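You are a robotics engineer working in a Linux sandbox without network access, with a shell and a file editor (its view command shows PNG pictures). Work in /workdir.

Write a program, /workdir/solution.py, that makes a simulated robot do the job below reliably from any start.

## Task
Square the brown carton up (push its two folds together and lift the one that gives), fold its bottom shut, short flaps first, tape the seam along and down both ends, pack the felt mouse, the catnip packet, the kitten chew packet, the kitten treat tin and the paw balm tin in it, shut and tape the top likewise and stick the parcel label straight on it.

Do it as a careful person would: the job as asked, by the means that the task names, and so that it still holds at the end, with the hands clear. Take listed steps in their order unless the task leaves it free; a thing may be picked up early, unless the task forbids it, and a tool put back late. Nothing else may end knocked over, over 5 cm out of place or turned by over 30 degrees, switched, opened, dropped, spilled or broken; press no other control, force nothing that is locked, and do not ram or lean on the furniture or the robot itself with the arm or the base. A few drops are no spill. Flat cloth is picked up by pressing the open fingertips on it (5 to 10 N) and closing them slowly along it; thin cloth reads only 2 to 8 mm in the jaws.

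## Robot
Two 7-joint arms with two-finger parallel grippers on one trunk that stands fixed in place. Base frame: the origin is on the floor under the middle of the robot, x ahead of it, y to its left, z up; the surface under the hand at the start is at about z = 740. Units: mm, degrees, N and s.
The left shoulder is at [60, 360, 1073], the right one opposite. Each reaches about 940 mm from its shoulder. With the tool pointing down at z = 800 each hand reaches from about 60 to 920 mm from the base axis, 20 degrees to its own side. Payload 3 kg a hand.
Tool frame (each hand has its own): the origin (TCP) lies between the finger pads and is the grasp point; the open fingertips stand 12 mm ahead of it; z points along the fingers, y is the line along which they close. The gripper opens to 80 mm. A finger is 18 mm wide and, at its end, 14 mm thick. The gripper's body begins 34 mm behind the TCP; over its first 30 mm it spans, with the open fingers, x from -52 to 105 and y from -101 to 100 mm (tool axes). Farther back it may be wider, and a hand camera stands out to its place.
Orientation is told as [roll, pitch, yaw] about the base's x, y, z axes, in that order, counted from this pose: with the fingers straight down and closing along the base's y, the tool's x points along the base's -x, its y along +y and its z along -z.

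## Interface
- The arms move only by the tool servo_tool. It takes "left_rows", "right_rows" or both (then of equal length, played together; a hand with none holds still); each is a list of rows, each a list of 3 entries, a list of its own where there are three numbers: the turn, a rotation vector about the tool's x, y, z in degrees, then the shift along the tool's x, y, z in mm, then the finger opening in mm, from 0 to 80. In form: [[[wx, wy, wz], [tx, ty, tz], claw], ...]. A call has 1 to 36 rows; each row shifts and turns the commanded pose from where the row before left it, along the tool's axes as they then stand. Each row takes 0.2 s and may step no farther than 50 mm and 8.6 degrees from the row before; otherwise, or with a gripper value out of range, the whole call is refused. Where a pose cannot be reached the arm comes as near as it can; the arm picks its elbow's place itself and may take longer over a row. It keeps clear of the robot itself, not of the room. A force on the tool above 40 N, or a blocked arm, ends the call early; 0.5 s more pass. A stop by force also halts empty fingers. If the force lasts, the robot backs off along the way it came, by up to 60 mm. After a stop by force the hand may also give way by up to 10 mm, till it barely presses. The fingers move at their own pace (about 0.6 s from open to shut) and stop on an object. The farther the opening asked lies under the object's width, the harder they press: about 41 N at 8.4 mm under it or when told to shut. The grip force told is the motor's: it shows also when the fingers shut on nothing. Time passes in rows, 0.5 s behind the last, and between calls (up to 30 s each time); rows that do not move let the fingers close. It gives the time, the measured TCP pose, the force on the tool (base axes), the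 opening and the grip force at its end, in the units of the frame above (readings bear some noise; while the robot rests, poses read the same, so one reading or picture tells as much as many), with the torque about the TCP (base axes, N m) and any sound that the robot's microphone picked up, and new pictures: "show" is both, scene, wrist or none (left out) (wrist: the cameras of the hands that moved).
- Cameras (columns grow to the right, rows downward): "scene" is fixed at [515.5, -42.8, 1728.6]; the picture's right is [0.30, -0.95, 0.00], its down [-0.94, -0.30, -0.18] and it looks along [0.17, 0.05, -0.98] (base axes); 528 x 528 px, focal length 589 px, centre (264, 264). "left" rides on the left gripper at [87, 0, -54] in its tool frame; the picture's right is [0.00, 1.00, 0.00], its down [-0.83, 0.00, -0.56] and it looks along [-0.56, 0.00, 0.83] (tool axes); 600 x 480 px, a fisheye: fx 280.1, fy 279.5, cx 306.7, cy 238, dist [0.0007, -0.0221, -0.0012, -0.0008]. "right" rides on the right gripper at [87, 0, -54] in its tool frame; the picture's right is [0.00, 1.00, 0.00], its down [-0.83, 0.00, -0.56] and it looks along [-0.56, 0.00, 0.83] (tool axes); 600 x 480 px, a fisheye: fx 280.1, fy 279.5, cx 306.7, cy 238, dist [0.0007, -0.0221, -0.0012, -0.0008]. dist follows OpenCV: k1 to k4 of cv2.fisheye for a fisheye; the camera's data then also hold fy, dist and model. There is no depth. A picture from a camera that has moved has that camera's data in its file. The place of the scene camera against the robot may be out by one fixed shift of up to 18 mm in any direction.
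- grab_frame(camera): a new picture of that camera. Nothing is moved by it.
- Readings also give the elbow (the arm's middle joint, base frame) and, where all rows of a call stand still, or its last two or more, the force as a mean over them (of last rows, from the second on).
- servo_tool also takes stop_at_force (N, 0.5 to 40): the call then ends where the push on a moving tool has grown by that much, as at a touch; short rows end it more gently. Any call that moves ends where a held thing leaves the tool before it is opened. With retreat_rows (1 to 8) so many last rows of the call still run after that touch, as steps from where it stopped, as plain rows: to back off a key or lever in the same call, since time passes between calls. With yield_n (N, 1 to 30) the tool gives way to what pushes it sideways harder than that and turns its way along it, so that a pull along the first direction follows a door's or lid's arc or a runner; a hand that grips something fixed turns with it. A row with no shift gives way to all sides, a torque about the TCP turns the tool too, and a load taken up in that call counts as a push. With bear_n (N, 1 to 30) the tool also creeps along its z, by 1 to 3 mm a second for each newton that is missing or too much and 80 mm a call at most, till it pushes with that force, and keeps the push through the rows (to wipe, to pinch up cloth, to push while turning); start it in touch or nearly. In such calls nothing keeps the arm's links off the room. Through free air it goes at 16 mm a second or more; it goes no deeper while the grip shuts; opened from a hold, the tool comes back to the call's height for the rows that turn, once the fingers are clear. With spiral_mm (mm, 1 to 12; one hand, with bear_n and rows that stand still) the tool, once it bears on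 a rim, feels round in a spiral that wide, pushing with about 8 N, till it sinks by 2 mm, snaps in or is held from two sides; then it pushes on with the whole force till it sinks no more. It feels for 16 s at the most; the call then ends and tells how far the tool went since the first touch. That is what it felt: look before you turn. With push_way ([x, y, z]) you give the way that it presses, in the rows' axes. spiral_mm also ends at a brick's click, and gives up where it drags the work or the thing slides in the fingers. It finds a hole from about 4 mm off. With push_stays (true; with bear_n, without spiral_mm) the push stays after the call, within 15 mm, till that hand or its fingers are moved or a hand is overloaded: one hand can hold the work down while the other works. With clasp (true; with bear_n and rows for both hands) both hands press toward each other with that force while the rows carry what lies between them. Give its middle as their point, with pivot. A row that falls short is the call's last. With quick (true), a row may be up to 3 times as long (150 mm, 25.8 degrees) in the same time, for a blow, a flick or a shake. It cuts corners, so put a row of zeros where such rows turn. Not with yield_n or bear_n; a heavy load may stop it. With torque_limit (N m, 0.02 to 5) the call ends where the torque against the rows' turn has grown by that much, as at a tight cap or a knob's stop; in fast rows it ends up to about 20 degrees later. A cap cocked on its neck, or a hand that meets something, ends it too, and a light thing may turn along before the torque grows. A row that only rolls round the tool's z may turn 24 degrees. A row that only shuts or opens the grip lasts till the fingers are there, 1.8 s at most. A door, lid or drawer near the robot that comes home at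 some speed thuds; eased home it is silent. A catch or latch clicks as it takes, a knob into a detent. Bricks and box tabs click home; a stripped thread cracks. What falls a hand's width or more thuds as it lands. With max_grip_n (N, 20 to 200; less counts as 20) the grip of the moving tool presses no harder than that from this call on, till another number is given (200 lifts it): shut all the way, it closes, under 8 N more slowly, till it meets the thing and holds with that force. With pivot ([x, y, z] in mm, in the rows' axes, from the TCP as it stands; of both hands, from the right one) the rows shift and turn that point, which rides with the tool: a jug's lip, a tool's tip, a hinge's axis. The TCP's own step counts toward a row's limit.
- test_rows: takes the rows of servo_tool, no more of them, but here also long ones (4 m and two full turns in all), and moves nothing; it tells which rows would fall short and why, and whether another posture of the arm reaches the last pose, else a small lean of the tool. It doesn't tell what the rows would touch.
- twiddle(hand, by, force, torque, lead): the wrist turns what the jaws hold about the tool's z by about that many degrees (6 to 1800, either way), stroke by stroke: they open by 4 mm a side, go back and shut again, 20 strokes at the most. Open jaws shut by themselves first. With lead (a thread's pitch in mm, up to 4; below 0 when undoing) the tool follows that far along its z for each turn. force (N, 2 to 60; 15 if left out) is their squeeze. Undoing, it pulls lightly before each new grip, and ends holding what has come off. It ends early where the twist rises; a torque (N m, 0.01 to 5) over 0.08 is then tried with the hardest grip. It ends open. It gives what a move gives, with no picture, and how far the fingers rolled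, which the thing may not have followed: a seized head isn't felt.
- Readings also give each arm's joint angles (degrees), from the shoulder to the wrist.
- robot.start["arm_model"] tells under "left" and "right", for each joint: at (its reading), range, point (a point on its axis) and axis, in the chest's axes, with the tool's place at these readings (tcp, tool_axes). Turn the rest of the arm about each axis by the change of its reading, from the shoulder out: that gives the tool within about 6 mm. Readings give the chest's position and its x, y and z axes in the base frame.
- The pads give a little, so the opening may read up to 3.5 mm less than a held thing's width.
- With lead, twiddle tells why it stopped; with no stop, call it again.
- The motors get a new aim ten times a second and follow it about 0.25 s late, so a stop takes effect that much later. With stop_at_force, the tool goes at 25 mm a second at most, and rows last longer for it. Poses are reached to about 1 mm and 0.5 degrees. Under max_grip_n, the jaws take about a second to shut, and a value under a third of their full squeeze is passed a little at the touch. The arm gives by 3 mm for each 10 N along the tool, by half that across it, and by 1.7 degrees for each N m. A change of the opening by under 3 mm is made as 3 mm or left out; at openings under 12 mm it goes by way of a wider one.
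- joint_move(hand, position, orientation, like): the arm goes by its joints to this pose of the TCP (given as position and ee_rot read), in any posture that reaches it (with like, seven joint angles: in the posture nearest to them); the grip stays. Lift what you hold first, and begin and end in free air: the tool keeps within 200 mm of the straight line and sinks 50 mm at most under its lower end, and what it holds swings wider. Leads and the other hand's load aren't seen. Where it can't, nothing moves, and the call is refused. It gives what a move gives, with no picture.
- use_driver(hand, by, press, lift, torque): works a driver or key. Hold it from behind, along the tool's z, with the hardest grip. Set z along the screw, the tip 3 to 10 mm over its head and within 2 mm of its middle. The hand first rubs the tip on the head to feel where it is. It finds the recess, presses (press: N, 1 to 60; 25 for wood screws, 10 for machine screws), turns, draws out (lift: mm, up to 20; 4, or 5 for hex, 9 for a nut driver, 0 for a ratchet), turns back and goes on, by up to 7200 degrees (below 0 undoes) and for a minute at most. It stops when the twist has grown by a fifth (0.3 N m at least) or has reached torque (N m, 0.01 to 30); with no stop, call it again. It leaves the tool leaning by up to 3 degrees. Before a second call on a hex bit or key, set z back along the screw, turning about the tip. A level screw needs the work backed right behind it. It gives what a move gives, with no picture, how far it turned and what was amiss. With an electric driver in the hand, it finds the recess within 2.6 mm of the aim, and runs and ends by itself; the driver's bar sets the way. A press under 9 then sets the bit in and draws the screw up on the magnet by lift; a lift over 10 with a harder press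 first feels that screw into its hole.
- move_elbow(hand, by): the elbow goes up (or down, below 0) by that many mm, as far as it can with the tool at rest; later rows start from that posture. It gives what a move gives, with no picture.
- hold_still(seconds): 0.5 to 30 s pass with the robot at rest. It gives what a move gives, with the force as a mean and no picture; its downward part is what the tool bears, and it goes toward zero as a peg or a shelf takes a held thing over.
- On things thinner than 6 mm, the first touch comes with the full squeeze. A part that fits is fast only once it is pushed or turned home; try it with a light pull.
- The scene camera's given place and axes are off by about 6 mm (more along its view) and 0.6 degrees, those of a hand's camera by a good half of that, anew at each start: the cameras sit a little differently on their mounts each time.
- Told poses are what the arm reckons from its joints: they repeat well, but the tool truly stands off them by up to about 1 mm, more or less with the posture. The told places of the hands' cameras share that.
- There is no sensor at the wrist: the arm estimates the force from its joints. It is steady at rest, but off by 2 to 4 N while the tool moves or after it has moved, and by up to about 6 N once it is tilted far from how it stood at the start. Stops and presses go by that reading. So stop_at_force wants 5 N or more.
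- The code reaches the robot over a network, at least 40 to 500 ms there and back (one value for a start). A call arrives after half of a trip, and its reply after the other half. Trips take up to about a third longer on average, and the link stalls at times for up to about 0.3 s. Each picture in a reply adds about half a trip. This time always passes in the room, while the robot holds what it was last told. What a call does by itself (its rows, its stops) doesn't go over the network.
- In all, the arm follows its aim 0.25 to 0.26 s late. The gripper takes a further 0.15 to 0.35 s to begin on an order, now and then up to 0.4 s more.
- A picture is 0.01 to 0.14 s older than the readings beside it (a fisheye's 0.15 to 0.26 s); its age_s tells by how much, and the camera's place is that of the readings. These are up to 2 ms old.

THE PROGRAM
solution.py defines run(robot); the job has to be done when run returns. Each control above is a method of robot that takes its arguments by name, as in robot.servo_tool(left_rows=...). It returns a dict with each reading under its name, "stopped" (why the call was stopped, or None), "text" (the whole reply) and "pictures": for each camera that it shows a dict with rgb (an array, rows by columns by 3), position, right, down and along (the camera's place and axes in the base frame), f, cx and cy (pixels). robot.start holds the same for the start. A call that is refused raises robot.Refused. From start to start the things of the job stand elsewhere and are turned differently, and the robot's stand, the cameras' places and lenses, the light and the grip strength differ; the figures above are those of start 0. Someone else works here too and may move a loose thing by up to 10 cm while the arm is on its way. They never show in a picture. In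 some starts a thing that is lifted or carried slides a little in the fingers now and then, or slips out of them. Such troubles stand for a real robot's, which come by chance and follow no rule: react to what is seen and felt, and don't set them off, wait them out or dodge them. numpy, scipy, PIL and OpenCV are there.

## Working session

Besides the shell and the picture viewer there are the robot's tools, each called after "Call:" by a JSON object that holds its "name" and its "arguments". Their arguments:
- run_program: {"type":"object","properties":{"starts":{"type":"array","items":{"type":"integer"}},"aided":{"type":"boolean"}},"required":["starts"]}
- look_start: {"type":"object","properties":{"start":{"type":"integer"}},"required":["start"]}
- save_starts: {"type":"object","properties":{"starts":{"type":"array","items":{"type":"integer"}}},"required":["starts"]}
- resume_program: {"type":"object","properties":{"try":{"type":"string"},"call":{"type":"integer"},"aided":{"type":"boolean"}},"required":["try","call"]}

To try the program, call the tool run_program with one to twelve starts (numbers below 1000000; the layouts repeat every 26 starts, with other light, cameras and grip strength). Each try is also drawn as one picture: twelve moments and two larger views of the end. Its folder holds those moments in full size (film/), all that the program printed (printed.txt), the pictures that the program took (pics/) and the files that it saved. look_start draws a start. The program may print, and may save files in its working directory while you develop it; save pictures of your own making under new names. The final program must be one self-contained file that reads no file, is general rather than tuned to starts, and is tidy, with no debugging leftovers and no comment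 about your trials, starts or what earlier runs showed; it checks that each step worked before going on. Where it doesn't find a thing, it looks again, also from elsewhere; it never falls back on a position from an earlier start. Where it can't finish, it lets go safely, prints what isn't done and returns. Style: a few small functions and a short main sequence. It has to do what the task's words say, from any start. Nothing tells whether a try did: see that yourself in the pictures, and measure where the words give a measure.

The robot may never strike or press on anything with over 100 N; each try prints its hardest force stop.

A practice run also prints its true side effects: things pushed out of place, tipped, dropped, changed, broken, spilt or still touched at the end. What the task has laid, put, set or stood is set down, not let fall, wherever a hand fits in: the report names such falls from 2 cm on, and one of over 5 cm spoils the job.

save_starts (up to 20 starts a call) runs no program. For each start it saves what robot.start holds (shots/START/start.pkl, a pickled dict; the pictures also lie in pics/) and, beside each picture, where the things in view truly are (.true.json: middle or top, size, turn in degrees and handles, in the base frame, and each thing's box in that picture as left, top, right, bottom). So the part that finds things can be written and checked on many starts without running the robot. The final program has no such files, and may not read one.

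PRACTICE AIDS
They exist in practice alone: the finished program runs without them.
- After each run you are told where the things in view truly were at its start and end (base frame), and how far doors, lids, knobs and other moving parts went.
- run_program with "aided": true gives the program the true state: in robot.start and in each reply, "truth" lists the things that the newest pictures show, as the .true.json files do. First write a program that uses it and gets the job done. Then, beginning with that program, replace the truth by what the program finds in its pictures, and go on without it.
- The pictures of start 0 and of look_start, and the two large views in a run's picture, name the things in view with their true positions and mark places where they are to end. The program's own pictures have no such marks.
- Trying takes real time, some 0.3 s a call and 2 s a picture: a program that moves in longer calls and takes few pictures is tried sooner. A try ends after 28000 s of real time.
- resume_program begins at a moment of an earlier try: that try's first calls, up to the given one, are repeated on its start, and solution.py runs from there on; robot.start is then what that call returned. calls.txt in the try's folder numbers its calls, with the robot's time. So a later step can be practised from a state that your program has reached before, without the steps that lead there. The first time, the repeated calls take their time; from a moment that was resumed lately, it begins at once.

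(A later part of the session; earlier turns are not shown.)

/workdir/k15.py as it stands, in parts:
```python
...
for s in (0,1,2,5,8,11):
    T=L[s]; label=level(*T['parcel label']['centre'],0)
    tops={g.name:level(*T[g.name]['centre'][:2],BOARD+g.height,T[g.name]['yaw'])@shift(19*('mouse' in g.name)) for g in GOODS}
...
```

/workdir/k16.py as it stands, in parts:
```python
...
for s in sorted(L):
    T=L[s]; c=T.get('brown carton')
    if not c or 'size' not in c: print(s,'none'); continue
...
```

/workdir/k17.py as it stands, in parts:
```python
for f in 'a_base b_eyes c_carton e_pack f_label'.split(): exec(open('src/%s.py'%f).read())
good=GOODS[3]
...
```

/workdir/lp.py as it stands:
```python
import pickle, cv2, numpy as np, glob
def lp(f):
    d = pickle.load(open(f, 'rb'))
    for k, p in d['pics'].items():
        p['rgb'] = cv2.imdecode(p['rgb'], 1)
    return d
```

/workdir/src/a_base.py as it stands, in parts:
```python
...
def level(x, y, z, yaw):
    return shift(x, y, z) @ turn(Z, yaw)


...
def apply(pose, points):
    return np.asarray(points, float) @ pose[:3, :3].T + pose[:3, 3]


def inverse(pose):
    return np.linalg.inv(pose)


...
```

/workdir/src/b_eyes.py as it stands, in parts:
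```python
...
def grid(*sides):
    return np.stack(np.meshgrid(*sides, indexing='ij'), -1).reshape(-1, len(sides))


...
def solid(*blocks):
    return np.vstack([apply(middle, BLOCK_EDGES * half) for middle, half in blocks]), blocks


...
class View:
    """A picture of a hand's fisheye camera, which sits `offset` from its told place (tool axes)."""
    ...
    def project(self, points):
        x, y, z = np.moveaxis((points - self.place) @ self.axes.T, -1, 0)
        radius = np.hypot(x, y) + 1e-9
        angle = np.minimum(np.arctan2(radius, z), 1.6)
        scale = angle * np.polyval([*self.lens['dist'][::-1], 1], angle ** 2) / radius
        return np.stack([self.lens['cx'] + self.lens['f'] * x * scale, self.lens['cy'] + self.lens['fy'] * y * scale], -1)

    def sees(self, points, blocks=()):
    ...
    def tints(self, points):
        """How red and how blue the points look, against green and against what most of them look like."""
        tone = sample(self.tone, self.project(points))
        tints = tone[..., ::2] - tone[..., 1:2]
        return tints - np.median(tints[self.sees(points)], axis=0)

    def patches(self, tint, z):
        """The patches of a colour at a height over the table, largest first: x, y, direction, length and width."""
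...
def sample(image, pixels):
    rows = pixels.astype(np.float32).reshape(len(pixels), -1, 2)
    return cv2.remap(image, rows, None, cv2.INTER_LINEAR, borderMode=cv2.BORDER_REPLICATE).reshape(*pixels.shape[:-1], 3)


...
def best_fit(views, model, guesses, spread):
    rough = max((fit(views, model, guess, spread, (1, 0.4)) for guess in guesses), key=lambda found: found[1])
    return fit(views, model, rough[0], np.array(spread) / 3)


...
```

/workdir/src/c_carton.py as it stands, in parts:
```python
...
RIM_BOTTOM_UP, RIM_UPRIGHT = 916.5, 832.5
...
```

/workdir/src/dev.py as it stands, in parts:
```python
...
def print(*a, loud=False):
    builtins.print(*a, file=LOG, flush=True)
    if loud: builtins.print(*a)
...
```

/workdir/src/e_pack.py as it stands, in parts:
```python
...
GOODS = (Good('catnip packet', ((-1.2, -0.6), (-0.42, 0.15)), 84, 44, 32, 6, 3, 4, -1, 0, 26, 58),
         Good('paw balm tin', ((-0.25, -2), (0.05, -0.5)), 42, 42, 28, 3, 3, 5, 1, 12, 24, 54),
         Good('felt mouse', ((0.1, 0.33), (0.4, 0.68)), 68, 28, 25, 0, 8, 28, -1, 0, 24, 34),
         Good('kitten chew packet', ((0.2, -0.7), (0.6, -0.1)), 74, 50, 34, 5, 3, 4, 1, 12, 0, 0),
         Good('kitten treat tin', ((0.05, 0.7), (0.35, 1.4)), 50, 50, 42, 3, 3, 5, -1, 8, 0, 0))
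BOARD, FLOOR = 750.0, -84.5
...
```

```bash
cd /workdir && for n in "flat carton" "squared carton" "lying carton" "tape gun" "label"; do echo "$n:" $(grep -h "SEE.* $n \[" runs/07[0-4]*/log.txt | grep -o "q0\.[0-9]*" | sort | uniq -c | tr -s ' \n' ' '); done; echo box: $(grep -h "SEE [0-9]* #[0-9]* t=[0-9]* carton \[" runs/07[0-4]*/log.txt | grep -o "q0\.[0-9]*" | sort | uniq -c | tr -s ' \n' ' '); grep -h "squared carton \[" runs/07[0-4]*/log.txt | cut -c1-120; python3 - <<'EOF'
from lp import *
import glob
ims=[]
for f in ('runs/074_start41/v044_peeled.pkl','runs/074_start41/v045_labelled.pkl','runs/074_start41/v032_carton.pkl','runs/074_start41/v043_label.pkl'):
    d=lp(f)
    for k,p in d['pics'].items(): ims.append(p['rgb'][...,::-1])
cv2.imwrite('v/a.png',np.vstack([np.hstack(ims[:2]),np.hstack(ims[2:4])]))
EOF
```

```text
flat carton: 4 q0.15 7 q0.16 7 q0.17 6 q0.18 11 q0.19 2 q0.20
squared carton: 2 q0.18 4 q0.19 1 q0.20 1 q0.21
lying carton: 1 q0.21 3 q0.22 2 q0.23
tape gun: 2 q0.29 8 q0.30 15 q0.31 9 q0.32 5 q0.33 1 q0.34
label: 4 q0.42 2 q0.43 3 q0.44 5 q0.45 3 q0.46 1 q0.47 2 q0.48 1 q0.49
box: 1 q0.14 4 q0.15 7 q0.16 10 q0.17 10 q0.18 11 q0.19 5 q0.20 11 q0.21 9 q0.22 10 q0.23 11 q0.24 6 q0.25 7 q0.26 14 q0.27 2 q0.28 2 q0.29 1 q0.30
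SEE 5 #27 t=74 squared carton [ 660.6 -104.5   -0.2   18. ] q0.18 err [-0.4 -1.5 -0.2]
SEE 5 #27 t=65 squared carton [ 660.  -109.6   -0.1   18.4] q0.19 err [ 2.   1.4 -0.1]
SEE 5 #27 t=72 squared carton [ 660.8 -123.    -0.1   16.2] q0.19 err [ 0.8 -4.  -0.1]
SEE 5 #27 t=73 squared carton [ 663.9 -158.7    0.4   16.3] q0.19 err [ 1.9 -3.7  0.4]
SEE 5 #27 t=66 squared carton [ 662.1 -102.5   -0.3   18. ] q0.18 err [ 2.1  0.5 -0.3]
SEE 5 #27 t=65 squared carton [ 662.3 -143.1   -0.    17.5] q0.21 err [-1.7 -1.1 -0. ]
SEE 5 #31 t=67 squared carton [ 662.  -145.4    0.1   17.4] q0.20 err [-2.  -2.4  0.1]
SEE 5 #31 t=70 squared carton [ 657.5 -167.5   -0.8   17.2] q0.19 err [ 2.5 -0.5 -0.8]
```

View /workdir/v/a.png

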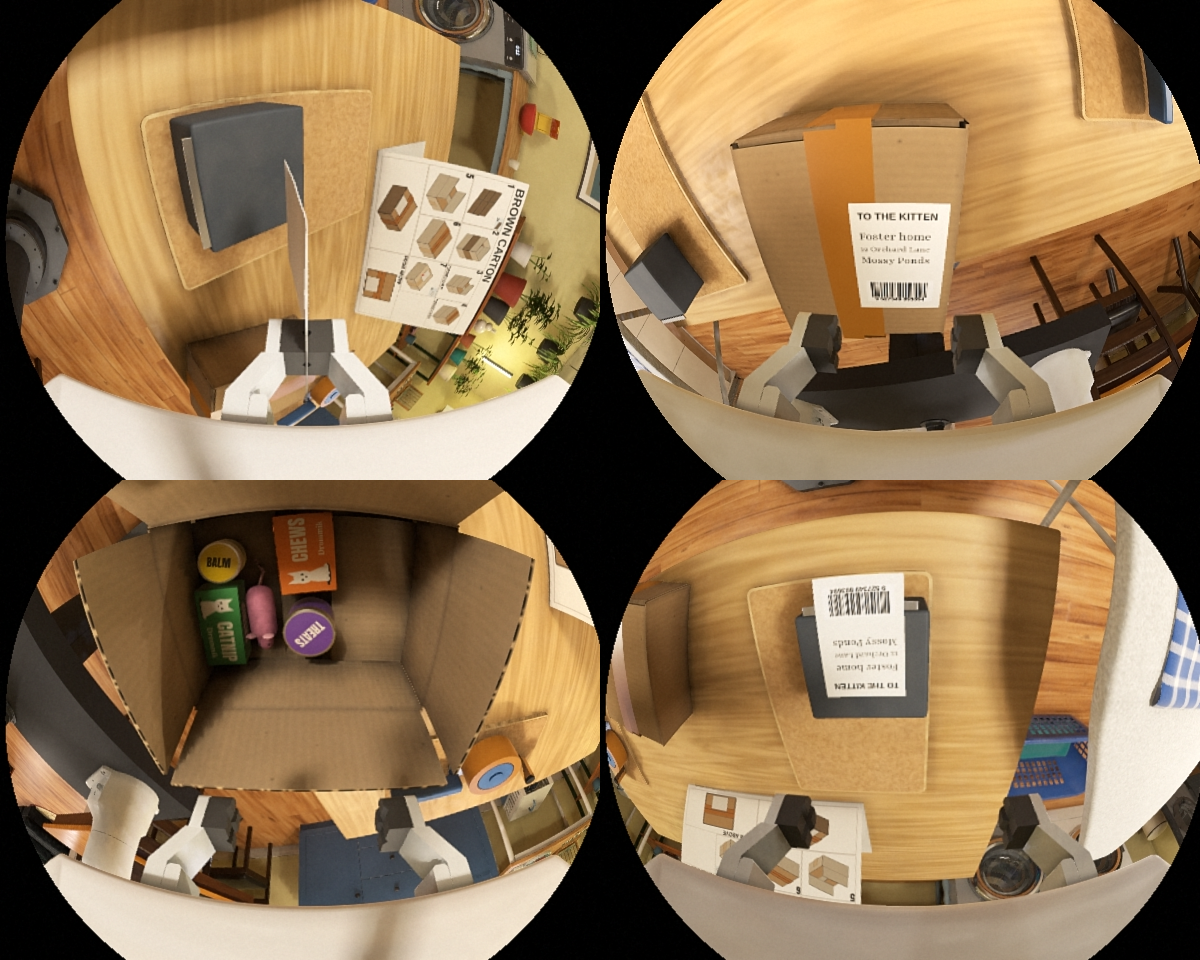

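```bash
cd /workdir
cp -r src old/src_074; cat > k18.py <<'EOF'
for f in 'a_base b_eyes c_carton e_pack f_label'.split(): exec(open('src/%s.py'%f).read())
from lp import *
np.set_printoptions(precision=0, suppress=True)
for run in ('074_start41','074_start31','071_start30','071_start28'):
    for f in sorted(glob.glob('runs/%s/v*carton.pkl'%run)):
        d=lp(f); T=d['truth']
        if d['tag']!='carton' or 'left' not in d['pics'] or d['found'] is None or abs(d['found'][4])>10 or abs(d['found'][5])>10 or T['brown carton'].get('centre')[2]>800: continue
        v=View(d['pics']['left'],d['poses']['left'],d['offset']['left']); box=level(*d['found'][:2],RIM_UPRIGHT,d['found'][2])
        out=[]
        for g in GOODS:
            ps=[p for p in v.patches(g.tint,RIM_UPRIGHT+FLOOR+g.height) if (np.abs(apply(inverse(box),(*p[:2],0))[:2])<(110,85)).all()]
            inside=g.name in T and T[g.name]['centre'][1]<50
            out.append('%s%s %s'%(g.name.split()[-2][:3],'+' if inside else '-',['%dx%d'%p[3:] for p in ps]))
        print(run[-2:],f[-15:-11],*out)
def pale(view,label):
    tone = sample(view.tone, view.project(apply(label, grid(range(-15, 51, 5), range(-30, 31, 10), (0,)))))
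    return np.median(tone[:, 2]) - np.median(view.tone[100:400, 150:450, 2])
for run in ('074_start41','071_start30','073_start30'):
    lab=None
    for f in sorted(glob.glob('runs/%s/v*.pkl'%run)):
        d=lp(f)
        if d['tag']=='label': lab=level(*d['found'][:2],825,d['found'][2]); print('label %.2f'%pale(View(d['pics']['left'],d['poses']['left'],d['offset']['left']),lab))
        if d['tag']=='peeled' and lab is not None: print('peeled %.2f'%pale(View(d['pics']['left'],d['poses']['left'],d['offset']['left']),lab))
        if d['tag']=='labelled' and 'right' in d['pics']:
            v=View(d['pics']['right'],d['poses']['right'],d['offset']['right']); L=d['truth']['parcel label']
            g=(*L['centre'][:2],L['yaw']+90)
            n,q=best_fit([v],lambda x,y,yaw: solid((level(x,y,835,yaw),(57,38,.01))),[np.array(g)+(6,-5,3)],(8,8,4))
            print('labelled %.2f'%pale(v,level(*n[:2],835,n[2])),'%.1f %.1f %.1f q%.2f'%(*(n-g),q))
EOF
python3 k18.py
```

```text
41 v017 cat- [] bal- [] fel- [] che- [] tre- []
41 v020 cat+ ['87x42'] bal- [] fel- [] che- [] tre- []
41 v023 cat+ ['85x42', '12x12'] bal+ ['25x15'] fel- [] che- [] tre- []
41 v026 cat+ ['43x30', '52x16'] bal+ ['14x11'] fel+ ['65x25'] che- [] tre- []
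41 v029 cat+ ['83x42'] bal+ [] fel+ ['62x25'] che+ ['89x58'] tre- []
41 v032 cat+ ['45x30', '50x15'] bal+ ['22x15'] fel+ ['61x36'] che+ ['74x70'] tre+ ['46x40']
41 v033 cat+ ['44x31', '46x15'] bal+ ['19x15'] fel+ ['66x29', '25x14'] che+ ['77x71'] tre+ ['52x40']
31 v018 cat- [] bal- [] fel- [] che- [] tre- []
31 v021 cat+ ['88x46', '11x11'] bal- [] fel- [] che- [] tre- []
31 v024 cat+ ['79x45'] bal+ ['19x12'] fel- [] che- [] tre- []
31 v027 cat+ ['87x41'] bal+ ['18x12'] fel+ ['63x24'] che- [] tre- []
30 v021 cat- [] bal- [] fel- [] che- [] tre- []
30 v024 cat+ ['90x46'] bal- [] fel- [] che- [] tre- []
30 v027 cat+ ['83x44'] bal+ ['29x17'] fel- [] che- [] tre- []
30 v030 cat+ ['86x41', '11x11'] bal+ ['24x16'] fel+ ['62x24'] che- [] tre- []
30 v033 cat+ ['84x43'] bal+ ['27x17'] fel+ ['64x24'] che+ ['82x52'] tre- []
30 v036 cat+ ['84x43', '11x11'] bal+ ['24x16'] fel+ ['64x28'] che+ ['73x54'] tre+ ['39x39']
30 v037 cat+ ['88x39'] bal+ ['27x17'] fel+ ['66x29'] che+ ['76x54'] tre+ ['42x40']
28 v018 cat- [] bal- [] fel- [] che- [] tre- []
28 v021 cat+ ['90x45', '11x11', '11x11'] bal- [] fel- [] che- [] tre- []
28 v024 cat+ ['83x45'] bal+ ['28x18'] fel- [] che- [] tre- []
28 v027 cat+ ['88x41'] bal+ ['21x15'] fel+ ['62x28'] che- [] tre- []
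28 v030 cat+ ['41x30', '54x17'] bal+ ['25x14'] fel+ ['55x26'] che+ ['85x53'] tre- []
28 v033 cat+ ['86x43', '14x11'] bal+ ['21x16'] fel+ ['63x35'] che+ ['73x53'] tre+ ['40x40']
28 v034 cat+ ['86x40'] bal+ ['22x18'] fel+ ['63x39'] che+ ['76x55'] tre+ ['52x42']
label 0.83
label 0.79
peeled -0.07
labelled 0.93 1.3 1.5 0.3 q0.50
label 0.99
label 0.93
peeled -0.02
labelled 0.93 -0.6 0.5 -0.3 q0.42
```

```bash
cd /workdir && cat > k18.py <<'EOF'
for f in 'a_base b_eyes c_carton e_pack f_label'.split(): exec(open('src/%s.py'%f).read())
from lp import *
np.set_printoptions(precision=2, suppress=True)
for run in ('074_start41','074_start31','071_start30','071_start28'):
    k=0
    for f in sorted(glob.glob('runs/%s/v*.pkl'%run)):
        d=lp(f); T=d['truth']
        if 'paw balm tin' not in T or 'left' not in d['pics'] or d['found'] is None: continue
        c=T['paw balm tin']['centre']
        if not (d['tag']=='paw balm tin' or (d['tag']=='carton' and c[1]<50 and k<2)): continue
        k+=d['tag']=='carton'
        v=View(d['pics']['left'],d['poses']['left'],d['offset']['left'])
        pts=grid(range(440, 920, 2), range(-640, 520, 2), (c[2]+14,)).reshape(240,-1,3)
        t=v.tints(pts); r=np.hypot(pts[...,0]-c[0],pts[...,1]-c[1]); s=v.sees(pts)
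        m=(r<18)&s; o=(r>35)&(r<130)&s&(np.abs(t[...,0])<0.25)
        print(run[-2:],d['tag'][:6],'red',np.percentile(t[m][:,0],[10,50,90]),'blue',np.percentile(t[m][:,1],[10,50,80]),'others blue',np.percentile(t[o][:,1],[0.5,2,10]))
EOF
python3 k18.py
```

```text
41 paw ba red [-0.11 -0.1  -0.05] blue [-1.12 -0.98 -0.78] others blue [-0.39 -0.32 -0.08]
41 paw ba red [-0.1  -0.09 -0.03] blue [-1.23 -1.12 -0.81] others blue [-0.35 -0.28 -0.09]
41 carton red [-0.02  0.03  0.1 ] blue [-0.72 -0.62 -0.42] others blue [-0.29 -0.25 -0.22]
41 carton red [0.03 0.09 0.13] blue [-1.25 -0.92 -0.6 ] others blue [-0.31 -0.28 -0.23]
31 paw ba red [-0.09 -0.07 -0.03] blue [-1.19 -0.99 -0.78] others blue [-0.27 -0.21 -0.06]
31 paw ba red [-0.1  -0.09 -0.06] blue [-1.15 -1.01 -0.78] others blue [-0.3  -0.16 -0.08]
31 carton red [-0.01  0.04  0.08] blue [-0.81 -0.64 -0.44] others blue [-0.27 -0.25 -0.22]
31 carton red [0.   0.05 0.11] blue [-1.22 -0.69 -0.4 ] others blue [-0.29 -0.27 -0.24]
30 paw ba red [-0.1  -0.09 -0.05] blue [-1.23 -1.07 -0.81] others blue [-0.25 -0.17 -0.08]
30 paw ba red [-0.11 -0.11 -0.07] blue [-1.14 -1.04 -0.76] others blue [-0.27 -0.14 -0.09]
30 carton red [-0.02  0.02  0.09] blue [-0.77 -0.66 -0.42] others blue [-0.3  -0.26 -0.22]
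30 carton red [0.02 0.07 0.1 ] blue [-1.33 -0.85 -0.5 ] others blue [-0.3  -0.27 -0.23]
28 paw ba red [-0.11 -0.11 -0.08] blue [-1.15 -1.01 -0.81] others blue [-0.36 -0.3  -0.08]
28 paw ba red [-0.12 -0.12 -0.09] blue [-1.12 -1.01 -0.75] others blue [-0.39 -0.33 -0.09]
28 carton red [-0.02  0.03  0.09] blue [-0.79 -0.64 -0.45] others blue [-0.28 -0.25 -0.21]
28 carton red [0.02 0.07 0.12] blue [-1.26 -0.84 -0.56] others blue [-0.29 -0.26 -0.22]
```

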